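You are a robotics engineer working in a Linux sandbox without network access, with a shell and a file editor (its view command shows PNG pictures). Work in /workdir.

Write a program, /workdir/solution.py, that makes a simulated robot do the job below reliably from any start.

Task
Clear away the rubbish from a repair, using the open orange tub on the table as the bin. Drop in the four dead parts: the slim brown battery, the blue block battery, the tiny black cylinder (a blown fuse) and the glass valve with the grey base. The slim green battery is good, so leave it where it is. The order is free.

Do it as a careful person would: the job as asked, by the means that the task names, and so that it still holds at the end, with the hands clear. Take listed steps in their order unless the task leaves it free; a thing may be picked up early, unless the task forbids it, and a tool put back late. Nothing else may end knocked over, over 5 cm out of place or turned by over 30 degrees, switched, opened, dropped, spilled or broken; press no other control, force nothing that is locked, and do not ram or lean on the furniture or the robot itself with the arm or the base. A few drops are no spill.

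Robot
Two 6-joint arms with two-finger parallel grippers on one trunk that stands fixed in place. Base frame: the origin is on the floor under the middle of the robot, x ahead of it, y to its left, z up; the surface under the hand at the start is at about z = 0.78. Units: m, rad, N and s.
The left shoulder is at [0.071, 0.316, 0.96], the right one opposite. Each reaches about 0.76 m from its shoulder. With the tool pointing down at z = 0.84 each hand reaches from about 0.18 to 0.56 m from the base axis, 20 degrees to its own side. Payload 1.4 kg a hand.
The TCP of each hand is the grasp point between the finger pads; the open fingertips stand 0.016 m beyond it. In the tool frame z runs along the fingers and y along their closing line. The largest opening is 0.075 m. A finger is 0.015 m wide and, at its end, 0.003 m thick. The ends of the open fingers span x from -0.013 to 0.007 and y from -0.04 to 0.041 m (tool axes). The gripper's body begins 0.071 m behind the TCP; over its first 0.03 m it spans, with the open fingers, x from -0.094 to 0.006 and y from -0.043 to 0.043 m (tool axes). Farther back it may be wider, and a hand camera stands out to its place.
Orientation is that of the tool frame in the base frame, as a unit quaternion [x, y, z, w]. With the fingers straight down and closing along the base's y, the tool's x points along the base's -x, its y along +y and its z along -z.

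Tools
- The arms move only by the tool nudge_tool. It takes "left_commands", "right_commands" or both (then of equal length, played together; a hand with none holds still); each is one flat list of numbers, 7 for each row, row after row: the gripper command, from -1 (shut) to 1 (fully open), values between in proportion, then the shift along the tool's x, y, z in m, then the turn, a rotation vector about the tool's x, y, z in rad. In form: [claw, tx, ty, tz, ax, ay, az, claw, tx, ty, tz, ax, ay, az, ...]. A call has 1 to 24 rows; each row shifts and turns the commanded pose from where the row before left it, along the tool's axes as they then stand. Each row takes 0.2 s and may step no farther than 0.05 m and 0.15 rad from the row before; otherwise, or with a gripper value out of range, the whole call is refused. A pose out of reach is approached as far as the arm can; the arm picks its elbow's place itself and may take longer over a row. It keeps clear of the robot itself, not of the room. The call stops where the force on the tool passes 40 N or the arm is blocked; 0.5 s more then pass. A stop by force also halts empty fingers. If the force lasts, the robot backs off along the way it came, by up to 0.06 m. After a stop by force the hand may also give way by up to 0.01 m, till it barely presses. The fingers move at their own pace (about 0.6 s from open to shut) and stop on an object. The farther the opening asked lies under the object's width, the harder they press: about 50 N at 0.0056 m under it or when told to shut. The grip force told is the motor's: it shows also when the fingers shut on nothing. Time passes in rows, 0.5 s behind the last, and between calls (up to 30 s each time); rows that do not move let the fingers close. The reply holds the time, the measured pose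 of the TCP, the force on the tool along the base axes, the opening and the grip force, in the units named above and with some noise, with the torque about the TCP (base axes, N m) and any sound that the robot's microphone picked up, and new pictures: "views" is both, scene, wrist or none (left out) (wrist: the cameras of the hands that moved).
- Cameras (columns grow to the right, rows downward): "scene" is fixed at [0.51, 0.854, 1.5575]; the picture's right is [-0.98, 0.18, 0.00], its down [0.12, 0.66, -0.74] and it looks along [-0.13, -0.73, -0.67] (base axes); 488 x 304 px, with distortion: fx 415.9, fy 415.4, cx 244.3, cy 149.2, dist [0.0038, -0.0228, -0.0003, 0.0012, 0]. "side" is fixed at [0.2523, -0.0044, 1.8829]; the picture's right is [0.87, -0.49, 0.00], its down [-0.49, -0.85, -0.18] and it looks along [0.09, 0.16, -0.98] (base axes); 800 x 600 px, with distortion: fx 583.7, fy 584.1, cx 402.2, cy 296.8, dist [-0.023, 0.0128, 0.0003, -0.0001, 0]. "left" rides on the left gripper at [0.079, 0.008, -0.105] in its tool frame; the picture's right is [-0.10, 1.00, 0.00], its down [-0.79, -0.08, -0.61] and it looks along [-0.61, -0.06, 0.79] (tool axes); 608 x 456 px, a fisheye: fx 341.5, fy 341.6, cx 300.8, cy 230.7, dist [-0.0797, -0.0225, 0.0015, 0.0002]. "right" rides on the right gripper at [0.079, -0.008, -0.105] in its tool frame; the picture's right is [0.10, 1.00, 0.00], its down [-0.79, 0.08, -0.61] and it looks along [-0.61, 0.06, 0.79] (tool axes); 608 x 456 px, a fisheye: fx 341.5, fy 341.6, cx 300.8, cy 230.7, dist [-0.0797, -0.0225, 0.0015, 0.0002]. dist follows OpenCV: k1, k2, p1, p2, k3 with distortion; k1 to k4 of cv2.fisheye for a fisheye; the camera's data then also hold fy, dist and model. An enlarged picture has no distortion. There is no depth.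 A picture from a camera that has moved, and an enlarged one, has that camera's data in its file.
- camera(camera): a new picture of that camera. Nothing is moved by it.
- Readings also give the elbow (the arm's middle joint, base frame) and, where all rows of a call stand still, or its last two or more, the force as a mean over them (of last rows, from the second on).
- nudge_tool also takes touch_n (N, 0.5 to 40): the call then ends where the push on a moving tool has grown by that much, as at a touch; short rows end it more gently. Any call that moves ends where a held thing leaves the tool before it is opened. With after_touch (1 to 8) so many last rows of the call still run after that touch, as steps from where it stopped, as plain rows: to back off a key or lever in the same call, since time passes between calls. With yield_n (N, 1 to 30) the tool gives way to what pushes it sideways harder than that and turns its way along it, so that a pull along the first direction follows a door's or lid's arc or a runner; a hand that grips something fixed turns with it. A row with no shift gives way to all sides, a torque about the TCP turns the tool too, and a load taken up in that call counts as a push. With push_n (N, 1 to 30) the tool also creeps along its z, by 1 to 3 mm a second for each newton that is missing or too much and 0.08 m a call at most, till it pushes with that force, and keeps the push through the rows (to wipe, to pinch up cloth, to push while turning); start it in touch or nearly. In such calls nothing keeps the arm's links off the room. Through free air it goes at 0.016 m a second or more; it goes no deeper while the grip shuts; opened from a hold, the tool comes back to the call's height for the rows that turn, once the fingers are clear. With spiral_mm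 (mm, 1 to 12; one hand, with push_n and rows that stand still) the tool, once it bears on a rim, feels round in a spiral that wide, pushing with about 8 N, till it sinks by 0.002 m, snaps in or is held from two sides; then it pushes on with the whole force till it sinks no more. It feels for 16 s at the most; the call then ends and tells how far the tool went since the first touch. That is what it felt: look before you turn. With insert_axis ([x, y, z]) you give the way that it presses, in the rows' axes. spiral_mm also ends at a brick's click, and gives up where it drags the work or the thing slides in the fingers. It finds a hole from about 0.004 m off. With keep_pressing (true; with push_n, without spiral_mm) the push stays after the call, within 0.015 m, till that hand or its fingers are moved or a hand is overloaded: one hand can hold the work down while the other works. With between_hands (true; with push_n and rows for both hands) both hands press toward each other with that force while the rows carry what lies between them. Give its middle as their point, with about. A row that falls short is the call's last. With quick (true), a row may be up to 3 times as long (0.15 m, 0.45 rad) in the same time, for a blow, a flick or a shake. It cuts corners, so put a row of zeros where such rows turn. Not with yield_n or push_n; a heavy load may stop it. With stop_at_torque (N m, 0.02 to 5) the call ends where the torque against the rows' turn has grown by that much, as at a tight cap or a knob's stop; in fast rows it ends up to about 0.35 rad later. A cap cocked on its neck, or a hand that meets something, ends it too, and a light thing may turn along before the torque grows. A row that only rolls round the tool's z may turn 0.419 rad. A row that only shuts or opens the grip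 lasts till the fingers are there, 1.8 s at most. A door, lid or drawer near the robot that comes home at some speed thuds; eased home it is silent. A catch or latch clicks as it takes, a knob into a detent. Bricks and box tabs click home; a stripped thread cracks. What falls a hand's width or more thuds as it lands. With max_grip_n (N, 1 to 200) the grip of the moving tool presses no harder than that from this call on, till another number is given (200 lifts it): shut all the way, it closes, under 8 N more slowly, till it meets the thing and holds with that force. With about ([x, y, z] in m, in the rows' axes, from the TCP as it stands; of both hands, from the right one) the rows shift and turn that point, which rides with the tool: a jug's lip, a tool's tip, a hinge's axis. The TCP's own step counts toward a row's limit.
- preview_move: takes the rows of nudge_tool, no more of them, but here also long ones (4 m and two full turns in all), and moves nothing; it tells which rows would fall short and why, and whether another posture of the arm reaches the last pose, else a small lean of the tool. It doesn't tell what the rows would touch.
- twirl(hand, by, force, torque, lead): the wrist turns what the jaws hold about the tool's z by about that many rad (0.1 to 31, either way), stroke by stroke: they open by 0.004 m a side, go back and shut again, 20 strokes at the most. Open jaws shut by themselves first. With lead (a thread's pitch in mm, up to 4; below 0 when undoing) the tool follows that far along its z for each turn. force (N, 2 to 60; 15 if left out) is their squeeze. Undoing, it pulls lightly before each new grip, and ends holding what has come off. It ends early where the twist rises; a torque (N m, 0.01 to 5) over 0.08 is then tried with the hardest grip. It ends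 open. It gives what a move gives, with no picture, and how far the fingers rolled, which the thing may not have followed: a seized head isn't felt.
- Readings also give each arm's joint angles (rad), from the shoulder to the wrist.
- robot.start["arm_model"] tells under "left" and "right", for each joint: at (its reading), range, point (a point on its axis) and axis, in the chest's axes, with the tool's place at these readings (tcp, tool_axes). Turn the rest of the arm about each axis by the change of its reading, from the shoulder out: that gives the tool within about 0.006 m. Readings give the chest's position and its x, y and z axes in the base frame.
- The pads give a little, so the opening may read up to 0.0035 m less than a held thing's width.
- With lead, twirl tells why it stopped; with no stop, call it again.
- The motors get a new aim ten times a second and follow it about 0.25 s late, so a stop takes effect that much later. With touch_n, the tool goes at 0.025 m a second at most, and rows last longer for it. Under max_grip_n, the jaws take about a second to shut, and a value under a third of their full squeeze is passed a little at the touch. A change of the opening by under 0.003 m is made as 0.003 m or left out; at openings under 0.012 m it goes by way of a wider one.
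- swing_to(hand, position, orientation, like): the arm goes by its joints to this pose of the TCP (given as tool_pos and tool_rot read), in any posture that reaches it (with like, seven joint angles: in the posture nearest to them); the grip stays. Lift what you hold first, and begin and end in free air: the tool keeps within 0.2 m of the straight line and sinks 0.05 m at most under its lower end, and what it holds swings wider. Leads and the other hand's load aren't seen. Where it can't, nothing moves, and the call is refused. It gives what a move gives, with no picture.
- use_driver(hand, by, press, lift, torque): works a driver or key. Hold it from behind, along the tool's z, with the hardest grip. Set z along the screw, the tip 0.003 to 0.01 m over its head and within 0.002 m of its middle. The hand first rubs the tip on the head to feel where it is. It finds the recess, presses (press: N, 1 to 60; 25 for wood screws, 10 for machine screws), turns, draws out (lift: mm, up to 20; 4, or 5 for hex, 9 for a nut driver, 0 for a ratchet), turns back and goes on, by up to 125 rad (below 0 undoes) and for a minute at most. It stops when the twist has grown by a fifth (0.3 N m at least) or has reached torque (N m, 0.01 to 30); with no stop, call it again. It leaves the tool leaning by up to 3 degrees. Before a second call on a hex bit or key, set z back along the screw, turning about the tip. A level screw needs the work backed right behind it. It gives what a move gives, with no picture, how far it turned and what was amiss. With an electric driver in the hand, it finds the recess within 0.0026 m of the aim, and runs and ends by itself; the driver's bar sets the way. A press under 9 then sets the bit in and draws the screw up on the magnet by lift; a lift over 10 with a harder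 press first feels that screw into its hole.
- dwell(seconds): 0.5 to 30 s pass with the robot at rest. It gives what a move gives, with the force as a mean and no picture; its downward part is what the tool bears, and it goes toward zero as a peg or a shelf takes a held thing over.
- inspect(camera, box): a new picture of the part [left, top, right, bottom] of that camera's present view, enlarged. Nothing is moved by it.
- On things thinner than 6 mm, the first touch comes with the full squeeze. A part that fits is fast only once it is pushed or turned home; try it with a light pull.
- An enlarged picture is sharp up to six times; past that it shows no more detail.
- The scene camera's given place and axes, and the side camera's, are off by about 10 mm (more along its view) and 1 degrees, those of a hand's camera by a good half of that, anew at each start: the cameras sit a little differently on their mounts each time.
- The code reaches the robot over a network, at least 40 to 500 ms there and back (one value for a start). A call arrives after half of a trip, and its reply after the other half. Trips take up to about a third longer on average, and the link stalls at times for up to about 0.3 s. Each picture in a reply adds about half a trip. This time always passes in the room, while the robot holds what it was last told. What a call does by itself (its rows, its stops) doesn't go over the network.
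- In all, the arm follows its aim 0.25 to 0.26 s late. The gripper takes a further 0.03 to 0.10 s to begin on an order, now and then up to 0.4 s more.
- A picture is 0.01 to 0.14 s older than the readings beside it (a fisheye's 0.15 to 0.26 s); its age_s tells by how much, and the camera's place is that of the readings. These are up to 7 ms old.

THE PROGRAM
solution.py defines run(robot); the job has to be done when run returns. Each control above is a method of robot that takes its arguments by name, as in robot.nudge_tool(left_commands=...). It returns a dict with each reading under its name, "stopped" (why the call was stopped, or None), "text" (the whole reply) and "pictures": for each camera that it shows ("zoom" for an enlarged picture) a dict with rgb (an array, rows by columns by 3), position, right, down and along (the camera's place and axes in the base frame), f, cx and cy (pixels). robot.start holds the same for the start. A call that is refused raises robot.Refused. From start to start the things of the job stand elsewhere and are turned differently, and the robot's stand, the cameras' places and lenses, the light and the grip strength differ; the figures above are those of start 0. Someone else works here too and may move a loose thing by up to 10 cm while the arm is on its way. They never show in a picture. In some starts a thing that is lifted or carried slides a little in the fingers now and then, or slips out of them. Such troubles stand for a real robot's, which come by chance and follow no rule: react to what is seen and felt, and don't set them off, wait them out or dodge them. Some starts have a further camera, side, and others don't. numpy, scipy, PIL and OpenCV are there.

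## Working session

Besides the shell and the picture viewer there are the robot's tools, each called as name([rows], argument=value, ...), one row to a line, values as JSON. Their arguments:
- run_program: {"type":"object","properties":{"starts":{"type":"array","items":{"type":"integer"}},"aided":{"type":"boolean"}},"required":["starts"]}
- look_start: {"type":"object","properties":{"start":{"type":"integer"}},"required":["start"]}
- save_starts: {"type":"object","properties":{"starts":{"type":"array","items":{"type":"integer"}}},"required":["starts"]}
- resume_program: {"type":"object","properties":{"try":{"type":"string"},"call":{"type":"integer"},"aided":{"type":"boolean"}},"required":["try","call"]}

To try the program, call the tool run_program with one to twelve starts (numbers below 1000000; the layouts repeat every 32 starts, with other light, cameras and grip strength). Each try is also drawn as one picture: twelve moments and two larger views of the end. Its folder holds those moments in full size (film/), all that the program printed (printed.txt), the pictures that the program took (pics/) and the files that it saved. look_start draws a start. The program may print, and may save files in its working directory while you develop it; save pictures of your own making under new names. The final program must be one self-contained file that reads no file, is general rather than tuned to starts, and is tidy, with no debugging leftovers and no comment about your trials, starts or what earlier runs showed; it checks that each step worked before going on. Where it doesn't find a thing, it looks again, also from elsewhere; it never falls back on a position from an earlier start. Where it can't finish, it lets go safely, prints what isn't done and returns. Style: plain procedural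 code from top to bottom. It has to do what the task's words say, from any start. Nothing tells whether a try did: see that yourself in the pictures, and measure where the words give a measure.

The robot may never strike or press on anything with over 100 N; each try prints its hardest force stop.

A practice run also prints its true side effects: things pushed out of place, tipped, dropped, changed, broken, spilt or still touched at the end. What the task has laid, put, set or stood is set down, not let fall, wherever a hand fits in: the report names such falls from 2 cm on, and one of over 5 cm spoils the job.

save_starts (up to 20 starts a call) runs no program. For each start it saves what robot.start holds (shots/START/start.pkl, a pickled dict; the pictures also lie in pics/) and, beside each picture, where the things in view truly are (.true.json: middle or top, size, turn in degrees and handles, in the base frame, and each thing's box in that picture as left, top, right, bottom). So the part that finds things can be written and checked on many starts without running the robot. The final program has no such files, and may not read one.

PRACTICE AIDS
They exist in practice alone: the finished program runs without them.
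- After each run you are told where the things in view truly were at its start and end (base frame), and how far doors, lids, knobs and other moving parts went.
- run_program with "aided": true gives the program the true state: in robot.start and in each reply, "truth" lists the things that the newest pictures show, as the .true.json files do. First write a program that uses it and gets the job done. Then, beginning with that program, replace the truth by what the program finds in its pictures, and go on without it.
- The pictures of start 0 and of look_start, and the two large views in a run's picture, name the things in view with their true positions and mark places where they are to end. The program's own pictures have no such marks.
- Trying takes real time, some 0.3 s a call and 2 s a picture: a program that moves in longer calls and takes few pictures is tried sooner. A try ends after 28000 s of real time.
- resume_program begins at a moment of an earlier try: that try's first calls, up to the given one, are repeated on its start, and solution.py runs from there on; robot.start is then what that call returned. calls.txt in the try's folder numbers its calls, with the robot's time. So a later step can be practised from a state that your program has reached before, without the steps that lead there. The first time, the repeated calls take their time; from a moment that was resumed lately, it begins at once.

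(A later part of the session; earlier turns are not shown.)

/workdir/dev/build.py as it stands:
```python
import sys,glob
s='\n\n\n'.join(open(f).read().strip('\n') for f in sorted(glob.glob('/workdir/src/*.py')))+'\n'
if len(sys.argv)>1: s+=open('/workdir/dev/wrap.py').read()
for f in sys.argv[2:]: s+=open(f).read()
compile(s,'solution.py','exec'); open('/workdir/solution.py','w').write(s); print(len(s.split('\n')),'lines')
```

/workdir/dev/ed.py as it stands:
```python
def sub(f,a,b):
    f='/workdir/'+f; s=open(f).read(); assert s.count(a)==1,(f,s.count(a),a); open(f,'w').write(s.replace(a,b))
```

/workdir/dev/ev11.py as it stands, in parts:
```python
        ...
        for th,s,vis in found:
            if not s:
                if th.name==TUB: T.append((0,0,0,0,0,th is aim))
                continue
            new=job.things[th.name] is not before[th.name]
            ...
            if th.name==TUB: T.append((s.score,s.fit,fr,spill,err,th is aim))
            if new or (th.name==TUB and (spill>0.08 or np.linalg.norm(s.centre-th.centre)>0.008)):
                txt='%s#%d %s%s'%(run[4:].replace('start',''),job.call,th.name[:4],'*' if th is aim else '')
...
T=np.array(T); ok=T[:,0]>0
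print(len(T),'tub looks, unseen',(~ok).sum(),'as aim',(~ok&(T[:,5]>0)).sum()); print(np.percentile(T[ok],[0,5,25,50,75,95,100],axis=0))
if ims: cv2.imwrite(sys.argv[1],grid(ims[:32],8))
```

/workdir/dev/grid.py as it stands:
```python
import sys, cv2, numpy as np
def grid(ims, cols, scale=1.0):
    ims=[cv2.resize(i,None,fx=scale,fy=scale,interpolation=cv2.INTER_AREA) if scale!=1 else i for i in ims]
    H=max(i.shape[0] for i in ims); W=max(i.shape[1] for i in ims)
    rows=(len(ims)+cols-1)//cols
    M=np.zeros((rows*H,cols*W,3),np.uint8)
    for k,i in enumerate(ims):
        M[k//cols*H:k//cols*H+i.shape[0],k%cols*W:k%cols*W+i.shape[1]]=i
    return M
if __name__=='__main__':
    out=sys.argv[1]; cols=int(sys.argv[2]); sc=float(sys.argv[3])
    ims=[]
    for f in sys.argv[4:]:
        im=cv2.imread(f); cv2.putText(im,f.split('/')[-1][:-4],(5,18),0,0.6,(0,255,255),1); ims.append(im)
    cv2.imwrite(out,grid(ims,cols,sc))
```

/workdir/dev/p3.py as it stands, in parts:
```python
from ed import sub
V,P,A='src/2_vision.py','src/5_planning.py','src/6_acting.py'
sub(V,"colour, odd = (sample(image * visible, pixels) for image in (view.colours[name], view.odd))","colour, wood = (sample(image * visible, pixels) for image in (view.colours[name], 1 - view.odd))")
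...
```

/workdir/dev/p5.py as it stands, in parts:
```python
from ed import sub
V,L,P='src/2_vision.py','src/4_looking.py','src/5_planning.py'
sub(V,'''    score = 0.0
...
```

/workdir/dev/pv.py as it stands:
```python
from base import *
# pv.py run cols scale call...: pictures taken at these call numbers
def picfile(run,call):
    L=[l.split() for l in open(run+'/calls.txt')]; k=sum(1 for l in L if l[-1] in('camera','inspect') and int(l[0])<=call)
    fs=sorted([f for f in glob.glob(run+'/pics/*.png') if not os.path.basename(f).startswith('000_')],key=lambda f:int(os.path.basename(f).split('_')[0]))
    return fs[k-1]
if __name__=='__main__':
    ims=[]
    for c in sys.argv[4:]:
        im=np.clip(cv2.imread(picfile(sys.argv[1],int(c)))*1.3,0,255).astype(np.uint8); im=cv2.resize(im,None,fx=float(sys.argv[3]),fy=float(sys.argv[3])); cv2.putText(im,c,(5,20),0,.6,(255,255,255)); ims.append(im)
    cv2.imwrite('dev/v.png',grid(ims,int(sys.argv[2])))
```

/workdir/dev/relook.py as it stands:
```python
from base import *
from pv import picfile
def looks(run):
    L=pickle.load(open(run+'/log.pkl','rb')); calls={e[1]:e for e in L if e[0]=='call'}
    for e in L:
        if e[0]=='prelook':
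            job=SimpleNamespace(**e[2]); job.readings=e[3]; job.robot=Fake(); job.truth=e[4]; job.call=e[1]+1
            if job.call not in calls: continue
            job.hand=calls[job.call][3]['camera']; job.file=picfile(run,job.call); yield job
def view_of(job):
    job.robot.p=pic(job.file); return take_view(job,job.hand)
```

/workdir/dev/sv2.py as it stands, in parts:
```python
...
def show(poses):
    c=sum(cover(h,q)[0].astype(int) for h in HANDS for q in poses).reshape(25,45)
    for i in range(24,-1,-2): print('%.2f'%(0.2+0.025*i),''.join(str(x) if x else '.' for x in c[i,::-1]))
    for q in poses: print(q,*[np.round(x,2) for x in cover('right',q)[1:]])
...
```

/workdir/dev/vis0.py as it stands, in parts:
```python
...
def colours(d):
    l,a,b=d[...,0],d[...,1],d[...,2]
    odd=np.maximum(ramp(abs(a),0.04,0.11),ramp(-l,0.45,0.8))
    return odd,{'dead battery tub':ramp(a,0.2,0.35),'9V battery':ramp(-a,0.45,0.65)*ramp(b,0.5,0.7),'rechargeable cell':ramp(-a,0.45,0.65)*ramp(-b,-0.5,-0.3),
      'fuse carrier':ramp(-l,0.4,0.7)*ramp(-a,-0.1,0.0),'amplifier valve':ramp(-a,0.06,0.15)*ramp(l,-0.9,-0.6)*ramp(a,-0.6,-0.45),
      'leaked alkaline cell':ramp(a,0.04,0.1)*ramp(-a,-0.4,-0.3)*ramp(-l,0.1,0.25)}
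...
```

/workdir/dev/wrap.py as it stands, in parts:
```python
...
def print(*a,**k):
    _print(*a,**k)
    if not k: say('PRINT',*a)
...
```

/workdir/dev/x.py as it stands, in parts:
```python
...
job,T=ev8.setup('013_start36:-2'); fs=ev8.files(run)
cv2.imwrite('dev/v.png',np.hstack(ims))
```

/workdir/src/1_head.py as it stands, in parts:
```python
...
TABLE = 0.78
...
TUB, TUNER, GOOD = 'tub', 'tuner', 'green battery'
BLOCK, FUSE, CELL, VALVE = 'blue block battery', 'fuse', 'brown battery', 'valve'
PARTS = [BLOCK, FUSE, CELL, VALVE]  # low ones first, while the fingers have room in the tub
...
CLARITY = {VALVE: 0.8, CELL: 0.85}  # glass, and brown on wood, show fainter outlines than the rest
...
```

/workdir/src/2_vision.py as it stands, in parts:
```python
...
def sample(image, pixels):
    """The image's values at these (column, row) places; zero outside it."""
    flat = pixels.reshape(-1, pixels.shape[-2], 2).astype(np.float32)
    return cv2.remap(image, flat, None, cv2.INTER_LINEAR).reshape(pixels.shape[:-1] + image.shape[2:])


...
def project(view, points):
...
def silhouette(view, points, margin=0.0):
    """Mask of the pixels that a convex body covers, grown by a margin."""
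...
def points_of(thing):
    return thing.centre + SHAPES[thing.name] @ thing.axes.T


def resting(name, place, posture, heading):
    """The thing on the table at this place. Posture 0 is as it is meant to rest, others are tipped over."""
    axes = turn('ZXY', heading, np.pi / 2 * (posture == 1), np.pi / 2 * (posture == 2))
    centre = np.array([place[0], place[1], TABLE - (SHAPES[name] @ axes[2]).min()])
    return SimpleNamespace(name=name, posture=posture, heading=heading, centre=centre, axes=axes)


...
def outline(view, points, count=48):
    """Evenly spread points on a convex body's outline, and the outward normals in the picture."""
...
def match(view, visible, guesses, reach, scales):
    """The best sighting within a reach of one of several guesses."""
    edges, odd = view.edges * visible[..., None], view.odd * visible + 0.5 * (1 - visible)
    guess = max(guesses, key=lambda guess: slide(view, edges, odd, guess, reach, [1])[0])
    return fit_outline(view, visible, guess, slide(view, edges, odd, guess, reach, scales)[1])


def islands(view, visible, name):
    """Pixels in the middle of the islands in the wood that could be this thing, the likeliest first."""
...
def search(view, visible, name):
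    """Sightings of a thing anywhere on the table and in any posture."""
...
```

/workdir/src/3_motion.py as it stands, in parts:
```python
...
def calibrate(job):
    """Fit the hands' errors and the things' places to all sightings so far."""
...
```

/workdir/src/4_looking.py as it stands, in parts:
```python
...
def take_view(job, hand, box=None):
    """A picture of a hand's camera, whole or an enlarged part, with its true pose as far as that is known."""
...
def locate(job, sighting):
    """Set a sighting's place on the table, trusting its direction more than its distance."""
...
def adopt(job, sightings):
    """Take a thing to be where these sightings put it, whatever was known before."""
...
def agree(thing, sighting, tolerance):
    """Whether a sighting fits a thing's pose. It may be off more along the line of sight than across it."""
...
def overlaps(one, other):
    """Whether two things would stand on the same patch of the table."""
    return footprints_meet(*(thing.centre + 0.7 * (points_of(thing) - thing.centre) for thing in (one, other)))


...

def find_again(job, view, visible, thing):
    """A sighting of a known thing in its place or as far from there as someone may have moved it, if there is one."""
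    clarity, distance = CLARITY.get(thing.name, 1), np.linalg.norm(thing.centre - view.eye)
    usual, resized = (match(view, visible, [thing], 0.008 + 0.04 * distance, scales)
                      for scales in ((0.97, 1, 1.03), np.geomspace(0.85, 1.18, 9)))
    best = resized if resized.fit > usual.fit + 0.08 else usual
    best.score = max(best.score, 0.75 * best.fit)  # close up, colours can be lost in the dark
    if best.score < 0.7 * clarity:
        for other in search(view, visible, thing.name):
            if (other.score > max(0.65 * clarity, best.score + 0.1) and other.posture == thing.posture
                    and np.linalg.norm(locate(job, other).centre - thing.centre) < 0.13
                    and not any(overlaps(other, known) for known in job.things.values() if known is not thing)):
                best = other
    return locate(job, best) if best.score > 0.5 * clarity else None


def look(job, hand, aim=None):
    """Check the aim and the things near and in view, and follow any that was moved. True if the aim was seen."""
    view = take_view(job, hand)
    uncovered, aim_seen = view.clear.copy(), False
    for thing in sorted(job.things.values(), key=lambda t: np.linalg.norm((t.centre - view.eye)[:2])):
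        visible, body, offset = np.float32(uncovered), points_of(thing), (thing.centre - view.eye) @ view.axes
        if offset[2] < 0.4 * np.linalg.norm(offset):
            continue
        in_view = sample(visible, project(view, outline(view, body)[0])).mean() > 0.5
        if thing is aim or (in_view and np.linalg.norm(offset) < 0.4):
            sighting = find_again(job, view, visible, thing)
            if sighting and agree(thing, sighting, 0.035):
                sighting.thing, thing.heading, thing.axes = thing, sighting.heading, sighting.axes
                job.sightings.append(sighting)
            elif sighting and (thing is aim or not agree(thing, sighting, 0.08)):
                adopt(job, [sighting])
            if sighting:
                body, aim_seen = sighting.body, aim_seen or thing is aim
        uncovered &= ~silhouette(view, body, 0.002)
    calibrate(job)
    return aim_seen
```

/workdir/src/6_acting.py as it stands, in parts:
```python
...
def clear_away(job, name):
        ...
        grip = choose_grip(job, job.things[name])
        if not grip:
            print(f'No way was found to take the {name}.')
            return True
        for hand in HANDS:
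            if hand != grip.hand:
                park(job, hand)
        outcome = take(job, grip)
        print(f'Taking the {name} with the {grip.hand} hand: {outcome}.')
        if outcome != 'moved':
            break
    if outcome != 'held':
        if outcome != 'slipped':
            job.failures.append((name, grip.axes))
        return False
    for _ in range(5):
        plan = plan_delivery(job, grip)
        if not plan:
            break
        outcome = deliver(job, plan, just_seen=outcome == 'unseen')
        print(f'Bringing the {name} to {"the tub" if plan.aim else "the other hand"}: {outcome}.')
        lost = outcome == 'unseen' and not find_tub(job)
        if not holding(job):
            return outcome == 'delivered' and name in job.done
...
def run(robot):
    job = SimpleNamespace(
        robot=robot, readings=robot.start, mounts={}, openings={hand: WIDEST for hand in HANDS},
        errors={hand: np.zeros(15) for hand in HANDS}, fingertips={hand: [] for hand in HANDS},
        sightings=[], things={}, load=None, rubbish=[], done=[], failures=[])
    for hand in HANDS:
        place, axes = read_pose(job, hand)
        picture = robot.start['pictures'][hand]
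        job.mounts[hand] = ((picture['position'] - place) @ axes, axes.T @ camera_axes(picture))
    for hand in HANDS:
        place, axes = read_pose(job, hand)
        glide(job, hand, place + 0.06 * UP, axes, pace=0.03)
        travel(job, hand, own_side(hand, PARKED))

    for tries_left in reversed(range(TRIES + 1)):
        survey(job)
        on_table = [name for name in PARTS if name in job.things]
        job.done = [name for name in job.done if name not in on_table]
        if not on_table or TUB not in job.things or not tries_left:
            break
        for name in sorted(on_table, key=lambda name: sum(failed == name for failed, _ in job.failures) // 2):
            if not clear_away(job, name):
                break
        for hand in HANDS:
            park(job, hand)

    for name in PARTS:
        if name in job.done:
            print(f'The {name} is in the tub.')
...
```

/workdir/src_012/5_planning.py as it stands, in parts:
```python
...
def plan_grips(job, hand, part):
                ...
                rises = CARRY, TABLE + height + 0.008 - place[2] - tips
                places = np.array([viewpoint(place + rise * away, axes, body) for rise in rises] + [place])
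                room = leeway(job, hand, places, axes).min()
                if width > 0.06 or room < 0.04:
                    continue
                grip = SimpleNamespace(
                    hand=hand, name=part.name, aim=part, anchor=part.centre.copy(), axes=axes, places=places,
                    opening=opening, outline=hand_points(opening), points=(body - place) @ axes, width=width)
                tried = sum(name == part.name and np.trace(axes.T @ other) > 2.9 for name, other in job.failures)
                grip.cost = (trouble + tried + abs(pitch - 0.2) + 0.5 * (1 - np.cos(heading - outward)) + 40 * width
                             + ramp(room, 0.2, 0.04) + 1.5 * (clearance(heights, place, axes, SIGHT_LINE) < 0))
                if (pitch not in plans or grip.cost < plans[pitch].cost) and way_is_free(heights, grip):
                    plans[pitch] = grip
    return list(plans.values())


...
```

```bash
cd /workdir; grep -nE "SURVEY|GRIP brown|brow|PRINT" runs/014_start48/trace.txt | sed -n 1,45p | cut -c1-210; echo; grep -B1 -A6 "GRIP brown" runs/014_start37/trace.txt | cut -c1-200 | sed -n 8,50p
```

```text
1:#48 SURVEY {'tub': 3.66, 'tune': 2.5, 'gree': 4.22, 'blue': 2.92, 'valv': 1.82, 'fuse': 4.03, 'brow': 2.21} {} tub[-5, -12, 0] tune[0, -10, 0] blue[-3, -8, 0] valv[-5, -10, 0] fuse[-6, -11, 0] brow[-1, -10, -
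7:#61  closed 47 20.9 tub[-6, -12, 0] tune[0, -9, 0] gree[-2, -11, -1] blue[-2, -8, -1] valv[-6, -9, 0] fuse[-7, -10, 0] brow[-1, -10, -1]
8:#70 PRINT The blue block battery slipped out of the fingers.
9:#70 PRINT Taking the blue block battery with the left hand: slipped.
10:#117 SURVEY {'tub': 3.5, 'tune': 3.11, 'gree': 3.7, 'blue': 2.9, 'valv': 2.49, 'fuse': 4.64, 'brow': 2.38} {} tub[-7, -14, 0] tune[0, -11, 0] gree[-3, -14, -1] blue[-3, -10, 0] valv[-7, -11, 0] fuse[-8, -11,
16:#129  closed 26 21.8 tub[-7, -15, 0] tune[1, -12, 0] gree[-3, -14, -1] blue[-1, -10, -1] valv[-7, -12, 0] fuse[-8, -12, 0] brow[0, -10, -1]
17:#133 PRINT Taking the blue block battery with the left hand: held.
24:#157 PRINT Bringing the blue block battery to the tub: delivered.
28:#167 PRINT Taking the fuse with the left hand: moved.
34:#183  closed 15 16.8 tub[-10, -15, 0] tune[2, -11, 0] gree[-2, -14, -1] valv[-7, -11, 0] fuse[-7, -12, 0] brow[0, -9, -1]
35:#192 PRINT The fuse slipped out of the fingers.
36:#192 PRINT Taking the fuse with the left hand: slipped.
37:#239 SURVEY {'tub': 3.44, 'tune': 3.08, 'gree': 3.55, 'valv': 2.39, 'fuse': 3.33, 'brow': 2.46, 'blue': 0.0} {'fuse': 1} tub[-8, -16, 0] tune[2, -12, 0] gree[-2, -15, -1] valv[-8, -12, 0] fuse[-9, -9, 0] bro
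43:#254  closed 15 16.6 tub[-8, -16, 0] tune[1, -11, 0] gree[-3, -14, -1] valv[-8, -12, 0] fuse[-11, -11, 0] brow[-2, -12, -1]
44:#258 PRINT Taking the fuse with the left hand: held.
51:#286 PRINT Bringing the fuse to the tub: delivered.
52:#286 GRIP brown battery left pitch 50 cost 1.2 open 39 4s
53:#292  look l brow 0.73 d297 [37, -19, 0] NEW
54:#292 PRINT Taking the brown battery with the left hand: moved.
55:#292 GRIP brown battery None 1s
56:#292 PRINT No way was found to take the brown battery.
62:#312  closed 29 13.0 tub[-7, -15, 0] tune[1, -11, 0] gree[-3, -15, -1] valv[-8, -12, 0] brow[36, -30, -1]
63:#321 PRINT The valve slipped out of the fingers.
64:#321 PRINT Taking the valve with the left hand: slipped.
65:#368 SURVEY {'tub': 3.43, 'tune': 3.1, 'gree': 3.62, 'valv': 2.1, 'brow': 2.48, 'blue': 0.0, 'fuse': 0.0} {} tub[-8, -15, 0] tune[1, -12, 0] gree[-3, -14, -1] valv[-7, -10, 0] brow[-1, -13, -1]
66:#368 GRIP brown battery left pitch 50 cost 1.2 open 39 4s
67:#373  look l brow 0.74 d299 [38, -18, 0] NEW
68:#373 PRINT Taking the brown battery with the left hand: moved.
69:#373 GRIP brown battery None 1s
70:#373 PRINT No way was found to take the brown battery.
76:#390  closed 29 12.6 tub[-8, -15, 0] tune[2, -12, 0] gree[-3, -15, -1] valv[-7, -10, 0] brow[37, -31, -1]
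77:#394 PRINT Taking the valve with the left hand: held.
86:#426 PRINT Bringing the valve to the tub: delivered.
87:#473 SURVEY {'tub': 3.44, 'tune': 3.01, 'gree': 3.59, 'brow': 2.1, 'blue': 0.0, 'valv': 0.08, 'fuse': 0.0} {} tub[-8, -16, 0] tune[1, -12, 0] gree[-3, -15, -1] brow[-2, -14, -1]
88:#473 GRIP brown battery left pitch 45 cost 1.1 open 39 3s
89:#478  look l brow 0.74 d286 [37, -18, 0] NEW tub 0.92 d392 [0, 0, 0]
90:#478 PRINT Taking the brown battery with the left hand: moved.
91:#478 GRIP brown battery None 1s
92:#478 PRINT No way was found to take the brown battery.
93:#525 SURVEY {'tub': 3.47, 'tune': 3.03, 'gree': 3.58, 'brow': 2.29, 'blue': 0.0, 'valv': 0.0, 'fuse': 0.0} {} tub[-8, -16, 0] tune[2, -12, 0] gree[-3, -15, -1] brow[-2, -14, -1]
94:#525 GRIP brown battery left pitch 45 cost 1.1 open 39 3s
95:#530  look l brow 0.73 d286 [38, -17, 0] NEW tub 0.93 d393 [0, 0, 0]
96:#530 PRINT Taking the brown battery with the left hand: moved.
97:#530 GRIP brown battery None 1s
98:#530 PRINT No way was found to take the brown battery.

#387 PRINT The brown battery slipped out of the fingers.
--
#434 SURVEY {'tub': 3.73, 'tune': 3.84, 'gree': 4.1, 'valv': 2.59, 'brow': 1.09, 'blue': 0.0, 'fuse': 0.33} {'brow': 1} tub[-10, 1, 0] tune[-11, 1, 0] gree[-11, 1, -1] valv[-8, 2, 0] brow[-12, 1, 0]
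#434 GRIP brown battery left pitch 15 cost 0.6 open 39 6s
#441  look l tune 0.98 d285 [0, 1, 0] gree 0.99 d293 [0, 1, 0]
#441 PRINT Taking the brown battery with the left hand: unseen.
#488 SURVEY {'tub': 3.74, 'tune': 3.73, 'gree': 4.11, 'valv': 2.57, 'brow': 1.24, 'blue': 0.0, 'fuse': 0.34} {'brow': 1} tub[-10, 1, 0] tune[-11, 1, 0] gree[-11, 1, -1] valv[-9, 2, 0] brow[-11, 1, 0]
#488 GRIP brown battery left pitch 30 cost 0.9 open 39 6s
#493  look l gree 0.99 d275 [0, 0, 0] tune 0.97 d301 [1, 1, 0]
#493 PRINT Taking the brown battery with the left hand: unseen.
#540 SURVEY {'tub': 3.76, 'tune': 3.83, 'gree': 4.11, 'valv': 2.59, 'brow': 1.18, 'blue': 0.0, 'fuse': 0.34} {'brow': 1} tub[-10, 1, 0] tune[-11, 1, 0] gree[-11, 1, -1] valv[-9, 2, 0] brow[-11, 1, 0]
#540 GRIP valve right pitch 50 cost 1.9 open 55 3s
#548  look r valv 0.68 d326 [0, 1, -1]
#553  look r valv 0.60 d200 [0, 1, 0] tub 0.90 d327 [0, 1, 0]
--
#678 PRINT Bringing the valve to the tub: delivered.
#678 GRIP brown battery left pitch 30 cost 2.6 open 74 5s
#683  look l brow 0.68 d231 [0, 3, 0] gree 0.97 d345 [0, 1, 0]
#685  look l brow 0.65 d225 [0, 0, 0] gree 0.98 d344 [0, 0, 0]
#690  look l brow 0.61 d139 [0, 0, 0] gree 0.97 d287 [0, 0, 0]
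#694  creep 4 [0, 0, 0] True [0.6, -0.1, 1.3]
#695  look l brow 0.74 d129 [1, -3, 0] NEW gree 0.95 d279 [0, 0, 0]
#698 PRINT Taking the brown battery with the left hand: moved.
#698 GRIP brown battery left pitch 35 cost 1.0 open 39 5s
#703  look l brow 0.65 d238 [1, -1, 0] tune 0.98 d267 [0, 0, 0] gree 0.98 d324 [0, 0, 0]
#707  look l brow 0.74 d142 [0, 0, 0] tune 0.92 d192 [0, 0, 0] gree 0.96 d258 [0, 0, 0]
#710  creep 3 [-1, 0, 1] True [-4.8, -1.6, 3.6]
#711  look l brow 0.67 d130 [0, 0, 0] tune 0.90 d183 [0, 0, 0] gree 0.95 d250 [0, 0, 0]
#712  closed 13 19.3 tub[-10, 3, 0] tune[-12, 2, 0] gree[-11, 3, -1] brow[-11, 3, 0]
#716 PRINT Taking the brown battery with the left hand: held.
```

```bash
cd /workdir; cat > dev/show.py <<'EOF'
from relook import *
import base
# show.py run:call ... : the look with the prior (yellow) and the sighting (cyan) of the aim
ims=[]
for arg in sys.argv[1:]:
    run,c=arg.split(':')
    for job in looks('runs/'+run):
        if job.call!=int(c): continue
        v=view_of(job); th=job.things[job.aim]; s=find_again(job,v,np.float32(v.clear),th)
        im=np.clip(v.rgb[:,:,::-1]*1.3,0,255).astype(np.uint8).copy()
        c0=project(v,th.centre); M=np.array([[3,0,200-3*c0[0]],[0,3,200-3*c0[1]]]); z=cv2.warpAffine(im,M,(400,400),flags=cv2.INTER_CUBIC)
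        for body,col in ((points_of(th),(0,255,255)),)+(((s.body,(255,255,0)),) if s else ()):
            for p in project(v,outline(v,body,24)[0]): cv2.circle(z,tuple((M@[*p,1]).round().astype(int)),1,col,-1)
        cv2.putText(z,arg[4:]+(' %.2f'%s.score if s else ' none'),(2,14),0,.5,(255,255,255))
        ims.append(np.hstack([cv2.resize(im,(533,400)),z]))
cv2.imwrite('dev/v.png',np.vstack(ims))
EOF
python3 dev/show.py 014_start48:292 014_start37:441 014_start37:493
```

```text
(no output)
```

View /workdir/dev/v.png

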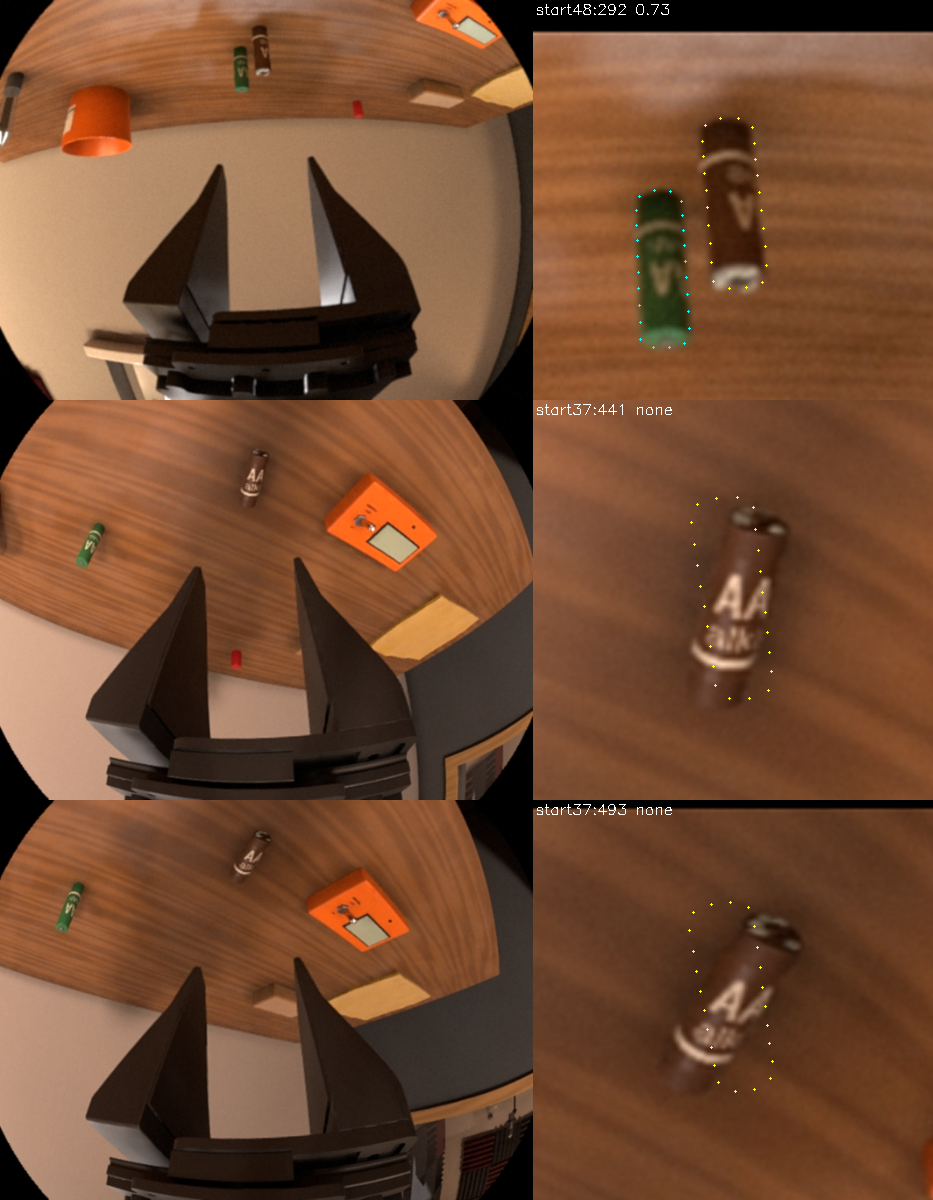

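```bash
cd /workdir; cat > dev/t1.py <<'EOF'
from relook import *
for job in looks('runs/014_start37'):
    if job.call in (441,493,683,685,690,695,703,707,711):
        v=view_of(job); th=job.things[CELL]; t=job.truth[CELL]; vis=np.float32(v.clear)
        d=np.linalg.norm(th.centre-v.eye)
        out=[]
        for dh in (-0.6,-0.45,-0.3,-0.15,0,0.15,0.3,0.45,0.6):
            s=match(v,vis,[resting(CELL,th.centre,1,th.heading+dh)],0.008+0.04*d,(0.97,1,1.03)); out.append('%.0f:%.2f/%.2f'%(np.degrees(s.heading),s.fit,s.score))
        print(job.call,'belief %.0f'%np.degrees(th.heading),'truth',t['centre'],t.get('yaw'),t['call'],' '.join(out))
        print('   search',[(round(s.score,2),round(s.fit,2),s.posture,round(np.degrees(s.heading))) for s in search(v,vis,CELL)], len(islands(v,vis,CELL)))
        if job.call==441:
            c=project(v,th.centre).astype(int); sl=np.s_[max(c[1]-60,0):c[1]+60,c[0]-60:c[0]+60]
            cv2.imwrite('dev/v.png',cv2.resize(np.hstack([v.rgb[sl][:,:,::-1]]+[np.dstack([np.uint8(255*np.clip(a[sl],0,1))]*3) for a in (v.odd,v.colours[CELL],np.linalg.norm(v.edges,axis=2))]),None,fx=2.5,fy=2.5))
EOF
python3 dev/t1.py
```

```text
441 belief 126 truth [0.474, 0.425, 0.787] 108.0 440 101:0.00/0.00 104:0.00/0.00 108:0.49/0.49 111:0.49/0.49 120:0.07/0.07 128:0.31/0.31 135:0.24/0.16 144:0.21/0.10 158:0.22/0.10
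   search [(np.float64(0.49), np.float64(0.49), 1, 108)] 2
493 belief 138 truth [0.474, 0.425, 0.787] 108.0 492 107:0.53/0.53 109:0.49/0.49 120:0.25/0.25 127:0.41/0.41 129:0.35/0.35 138:0.18/0.17 154:0.24/0.15 169:0.22/0.12 175:0.22/0.12
   search [] 3
683 belief 127 truth [0.474, 0.425, 0.787] 108.0 682 96:0.51/0.51 107:0.62/0.62 109:0.67/0.67 118:0.66/0.66 125:0.55/0.55 130:0.46/0.46 146:0.31/0.25 154:0.29/0.16 153:0.10/0.10
   search [(np.float64(0.68), np.float64(0.68), 1, 117)] 3
685 belief 117 truth [0.474, 0.425, 0.787] 108.0 684 86:0.41/0.41 97:0.55/0.55 98:0.55/0.55 108:0.60/0.60 119:0.65/0.65 124:0.59/0.59 130:0.42/0.42 140:0.33/0.33 156:0.27/0.14
   search [(np.float64(0.67), np.float64(0.67), 1, 108)] 3
690 belief 119 truth [0.474, 0.425, 0.787] 108.0 689 91:0.54/0.54 98:0.60/0.60 97:0.64/0.64 109:0.70/0.70 129:0.61/0.61 128:0.59/0.59 131:0.51/0.51 143:0.36/0.32 153:0.31/0.21
   search [(np.float64(0.67), np.float64(0.67), 1, 109)] 1
695 belief 129 truth [0.474, 0.425, 0.787] 108.0 694 89:0.66/0.66 90:0.76/0.76 111:0.74/0.74 119:0.64/0.64 128:0.53/0.53 140:0.54/0.54 144:0.40/0.39 155:0.35/0.20 163:0.28/0.15
   search [(np.float64(0.74), np.float64(0.74), 1, 108)] 3
703 belief 108 truth [0.474, 0.425, 0.787] 108.0 702 80:0.30/0.28 84:0.33/0.24 92:0.33/0.33 102:0.49/0.49 108:0.65/0.65 115:0.40/0.40 123:0.41/0.36 128:0.37/0.37 131:0.32/0.32
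   search [(np.float64(0.67), np.float64(0.67), 0, 7), (np.float64(0.65), np.float64(0.65), 1, 108)] 3
707 belief 108 truth [0.474, 0.425, 0.787] 108.0 706 82:0.29/0.29 78:0.26/0.26 93:0.32/0.32 101:0.56/0.56 107:0.74/0.74 115:0.47/0.47 121:0.32/0.20 137:0.30/0.30 140:0.29/0.29
   search [(np.float64(0.73), np.float64(0.73), 1, 107), (np.float64(0.73), np.float64(0.73), 1, 107)] 3
711 belief 107 truth [0.474, 0.425, 0.787] 108.0 710 69:0.36/0.36 82:0.32/0.32 92:0.24/0.19 100:0.61/0.61 107:0.67/0.67 114:0.47/0.47 122:0.34/0.20 140:0.39/0.39 141:0.40/0.40
   search [(np.float64(0.69), np.float64(0.69), 1, 106)] 3
```

View /workdir/dev/v.png

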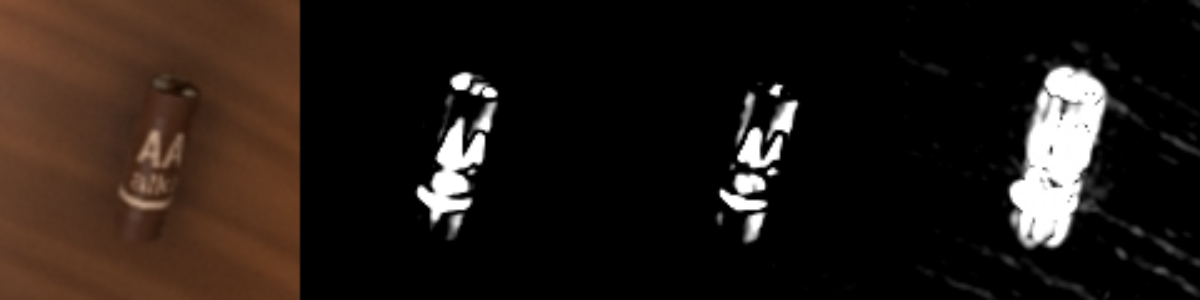

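```bash
cd /workdir; python3 - <<'EOF'
f='src/4_looking.py'; s=open(f).read()
i=s.index('def find_again(')
s=s[:i]+'''def find_again(job, view, visible, thing):
    """A sighting of a known thing in its place or as far from there as someone may have moved it, if there is one."""
    clarity, reach = CLARITY.get(thing.name, 1), 0.008 + 0.04 * np.linalg.norm(thing.centre - view.eye)
    trials = [match(view, visible, [thing], reach, (0.97, 1, 1.03))]
    for twist in (0, -0.2, 0.2, -0.4, 0.4) if thing.posture else (0,):
        guess = resting(thing.name, thing.centre, thing.posture, thing.heading + twist)
        trials.append(match(view, visible, [guess], reach, np.geomspace(0.85, 1.18, 9)))
    for trial in trials:
        if agree(thing, locate(job, trial), 0.06):  # close up, colours can be lost in the dark
            trial.score = max(trial.score, 0.75 * trial.fit)
    best = max(trials, key=lambda trial: trial.score + 0.08 * (trial is trials[0]))
    if best.score < 0.7 * clarity:
        for other in search(view, visible, thing.name):
            if (other.score > max(0.65 * clarity, best.score + 0.1) and other.posture == thing.posture
                    and np.linalg.norm(locate(job, other).centre - thing.centre) < 0.13):
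                best = other
    mistaken = any(overlaps(best, known) for known in job.things.values() if known is not thing)
    return best if best.score > 0.5 * clarity and not mistaken else None


def look(job, hand, aim=None):
    """Check the aim and the things near and in view, and follow any that was moved. True if the aim was seen."""
    view, aim_seen = take_view(job, hand), False
    ahead = [thing for thing in job.things.values()
             if (thing.centre - view.eye) @ view.axes[:, 2] > 0.4 * np.linalg.norm(thing.centre - view.eye)]
    ahead.sort(key=lambda thing: np.linalg.norm((thing.centre - view.eye)[:2]))
    covers = np.array([silhouette(view, points_of(thing), 0.002) for thing in ahead])
    for k, thing in enumerate(ahead):
        beside = covers[k + 1:].any(0) & ~silhouette(view, points_of(thing), 0.005)
        visible = np.float32(view.clear & ~covers[:k].any(0) & ~beside)
        in_view = sample(visible, project(view, outline(view, points_of(thing))[0])).mean() > 0.5
        if thing is not aim and not (in_view and np.linalg.norm(thing.centre - view.eye) < 0.4):
            continue
        sighting = find_again(job, view, visible, thing)
        if not sighting:
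            continue
        covers[k], aim_seen = silhouette(view, sighting.body, 0.002), aim_seen or thing is aim
        if agree(thing, sighting, 0.035):
            sighting.thing, thing.heading, thing.axes = thing, sighting.heading, sighting.axes
            job.sightings.append(sighting)
        elif thing is aim or not agree(thing, sighting, 0.08):
            adopt(job, [sighting])
    calibrate(job)
    return aim_seen
'''
open(f,'w').write(s)
EOF
PYTHONPATH=dev python3 - <<'EOF'
from ed import sub
sub('src/5_planning.py',"tried = sum(name == part.name and np.trace(axes.T @ other) > 2.9 for name, other in job.failures)",
 "tried = sum(weight for other, weight in job.setbacks[part.name] if np.trace(axes.T @ other) > 2.9)")
sub('src/6_acting.py','''        print(f'Taking the {name} with the {grip.hand} hand: {outcome}.')
        if outcome != 'moved':
            break
    if outcome != 'held':
        if outcome != 'slipped':
            job.failures.append((name, grip.axes))
        return False
''','''        print(f'Taking the {name} with the {grip.hand} hand: {outcome}.')
        job.setbacks[name].append((grip.axes, {'held': 0, 'moved': 0.3, 'slipped': 0.3}.get(outcome, 1)))
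        if outcome != 'moved':
            break
    if outcome != 'held':
        return False
''')
sub('src/6_acting.py',"    job.failures.append((name, grip.axes))\n    return False","    job.setbacks[name].append((grip.axes, 1))\n    return False")
sub('src/6_acting.py',"done=[], failures=[])","done=[], setbacks={name: [] for name in PARTS})")
sub('src/6_acting.py',"key=lambda name: sum(failed == name for failed, _ in job.failures) // 2):","key=lambda name: sum(weight for _, weight in job.setbacks[name]) // 2):")
sub('dev/base.py',"failures=[]","setbacks={n:[] for n in PARTS}")
sub('dev/ev11.py',"if not s:\n","if not s:\n                if th is aim: print(run[4:],job.call,'UNSEEN',th.name,'vis %.2f'%sample(vis,project(v,outline(v,points_of(th))[0])).mean(),flush=True)\n")
sub('dev/ev11.py',"if new or (th.name==TUB and (spill>0.08 or np.linalg.norm(s.centre-th.centre)>0.008)):","if new:")
sub('dev/ev11.py',"print(len(T),'tub looks, unseen',(~ok).sum(),'as aim',(~ok&(T[:,5]>0)).sum()); print(np.percentile(T[ok],[0,5,25,50,75,95,100],axis=0))","print(len(T),'tub looks, unseen',(~ok).sum())")
EOF
(python3 dev/ev11.py dev/v1.png 014_start48 014_start37 014_start3 014_start29 014_start36 014_start44 012_start1 012_start10 > dev/e1.txt 2>&1 &
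python3 dev/ev11.py dev/v2.png 013_start44 013_start36 013_start35 013_start47 012_start19 012_start20 012_start25 012_start27 012_start6 012_start7 > dev/e2.txt 2>&1; wait); cat dev/e1.txt dev/e2.txt
```

```text
48#165 fuse* NEW score 0.99 fit 0.99 vis 1.00 spill 0.00 err 14 gap 70
37#239 fuse* NEW score 0.99 fit 0.99 vis 1.00 spill 0.00 err 11 gap 66
start37 441 UNSEEN brown battery vis 1.00
start37 493 UNSEEN brown battery vis 1.00
180 tub looks, unseen 0
44#374 tub* NEW score 0.95 fit 0.95 vis 0.89 spill 0.00 err 32 gap 71
44#379 tub* NEW score 0.95 fit 0.95 vis 1.00 spill 0.00 err 27 gap 36
44#411 tub* NEW score 0.84 fit 0.84 vis 0.83 spill 0.00 err 29 gap 61
start36 744 UNSEEN fuse vis 1.00
36#750 fuse* NEW score 0.52 fit 0.69 vis 1.00 spill 0.00 err 160 gap 10
start35 356 UNSEEN brown battery vis 1.00
215 tub looks, unseen 0
```

```bash
cd /workdir; PYTHONPATH=dev python3 - <<'EOF'
from ed import sub
sub('src/4_looking.py','''    trials = [match(view, visible, [thing], reach, (0.97, 1, 1.03))]
    for twist in (0, -0.2, 0.2, -0.4, 0.4) if thing.posture else (0,):
        guess = resting(thing.name, thing.centre, thing.posture, thing.heading + twist)
        trials.append(match(view, visible, [guess], reach, np.geomspace(0.85, 1.18, 9)))
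''','''    trials = [match(view, visible, [resting(thing.name, thing.centre, thing.posture, heading)], reach, (0.97, 1, 1.03))
              for heading in thing.heading + 0.13 * np.array([0, -1, 1, -2, 2, -3, 3, -4, 4] if thing.posture else [0])]
    trials.append(match(view, visible, [thing], reach, np.geomspace(0.85, 1.18, 9)))
''')
EOF
(python3 dev/ev11.py dev/v1.png 014_start37 014_start3 014_start29 014_start36 014_start44 > dev/e1.txt 2>&1 &
python3 dev/ev11.py dev/v2.png 013_start36 013_start35 013_start47  > dev/e2.txt 2>&1; wait); cat dev/e1.txt dev/e2.txt; grep -E "#35[0-9]" runs/013_start35/trace.txt | cut -c1-150; python3 dev/show.py 013_start35:356
```

```text
37#239 fuse* NEW score 0.99 fit 0.99 vis 1.00 spill 0.00 err 11 gap 66
37#441 brow* NEW score 0.49 fit 0.49 vis 1.00 spill 0.00 err 9 gap 5
start37 493 UNSEEN brown battery vis 1.00
127 tub looks, unseen 0
start36 744 UNSEEN fuse vis 1.00
36#750 fuse* NEW score 0.52 fit 0.69 vis 1.00 spill 0.00 err 160 gap 10
start35 356 UNSEEN brown battery vis 1.00
84 tub looks, unseen 0
#353  look l brow 0.73 d241 [0, 0, 0] tub 0.99 d327 [0, 0, 0] tune 0.97 d356 [0, 0, 0]
#356  look l tune 0.96 d298 [0, 0, 0]
#358 PRINT Taking the brown battery with the left hand: unseen.
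```

View /workdir/dev/v.png

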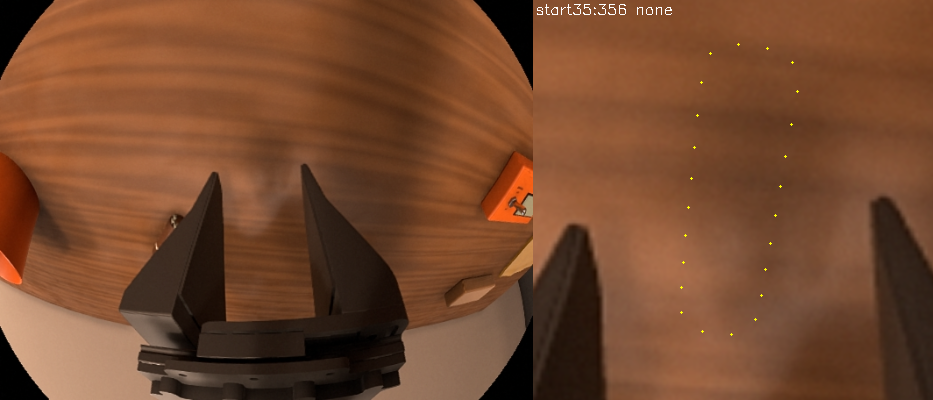

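```bash
cd /workdir; cat > dev/t1.py <<'EOF'
from relook import *
for job in looks('runs/014_start37'):
    if job.call in (493,):
        v=view_of(job); th=job.things[CELL]; t=job.truth[CELL]; vis=np.float32(v.clear)
        d=np.linalg.norm(th.centre-v.eye)
        out=[]
        for dh in np.arange(-0.65,-0.3,0.03):
            s=match(v,vis,[resting(CELL,th.centre,1,th.heading+dh)],0.008+0.04*d,(0.97,1,1.03)); out.append('%.2f %.0f:%.2f/%.2f %.3f'%(dh,np.degrees(s.heading),s.fit,s.score,(s.body[:,2].min()-TABLE)/d))
        print('\n'.join(out))
EOF
python3 dev/t1.py
```

```text
-0.65 104:0.47/0.47 -0.017
-0.62 105:0.50/0.50 0.002
-0.59 109:0.46/0.46 -0.168
-0.56 109:0.46/0.46 -0.179
-0.53 109:0.44/0.44 -0.180
-0.50 108:0.35/0.35 -0.193
-0.47 109:0.52/0.52 -0.133
-0.44 108:0.47/0.47 -0.084
-0.41 109:0.53/0.53 -0.146
-0.38 114:0.35/0.35 -0.185
-0.35 114:0.34/0.34 -0.188
-0.32 115:0.31/0.31 -0.193
```

```bash
cd /workdir
python3 dev/build.py dev; rm -rf src_015; cp -r src src_015
```

```text
1247 lines
```

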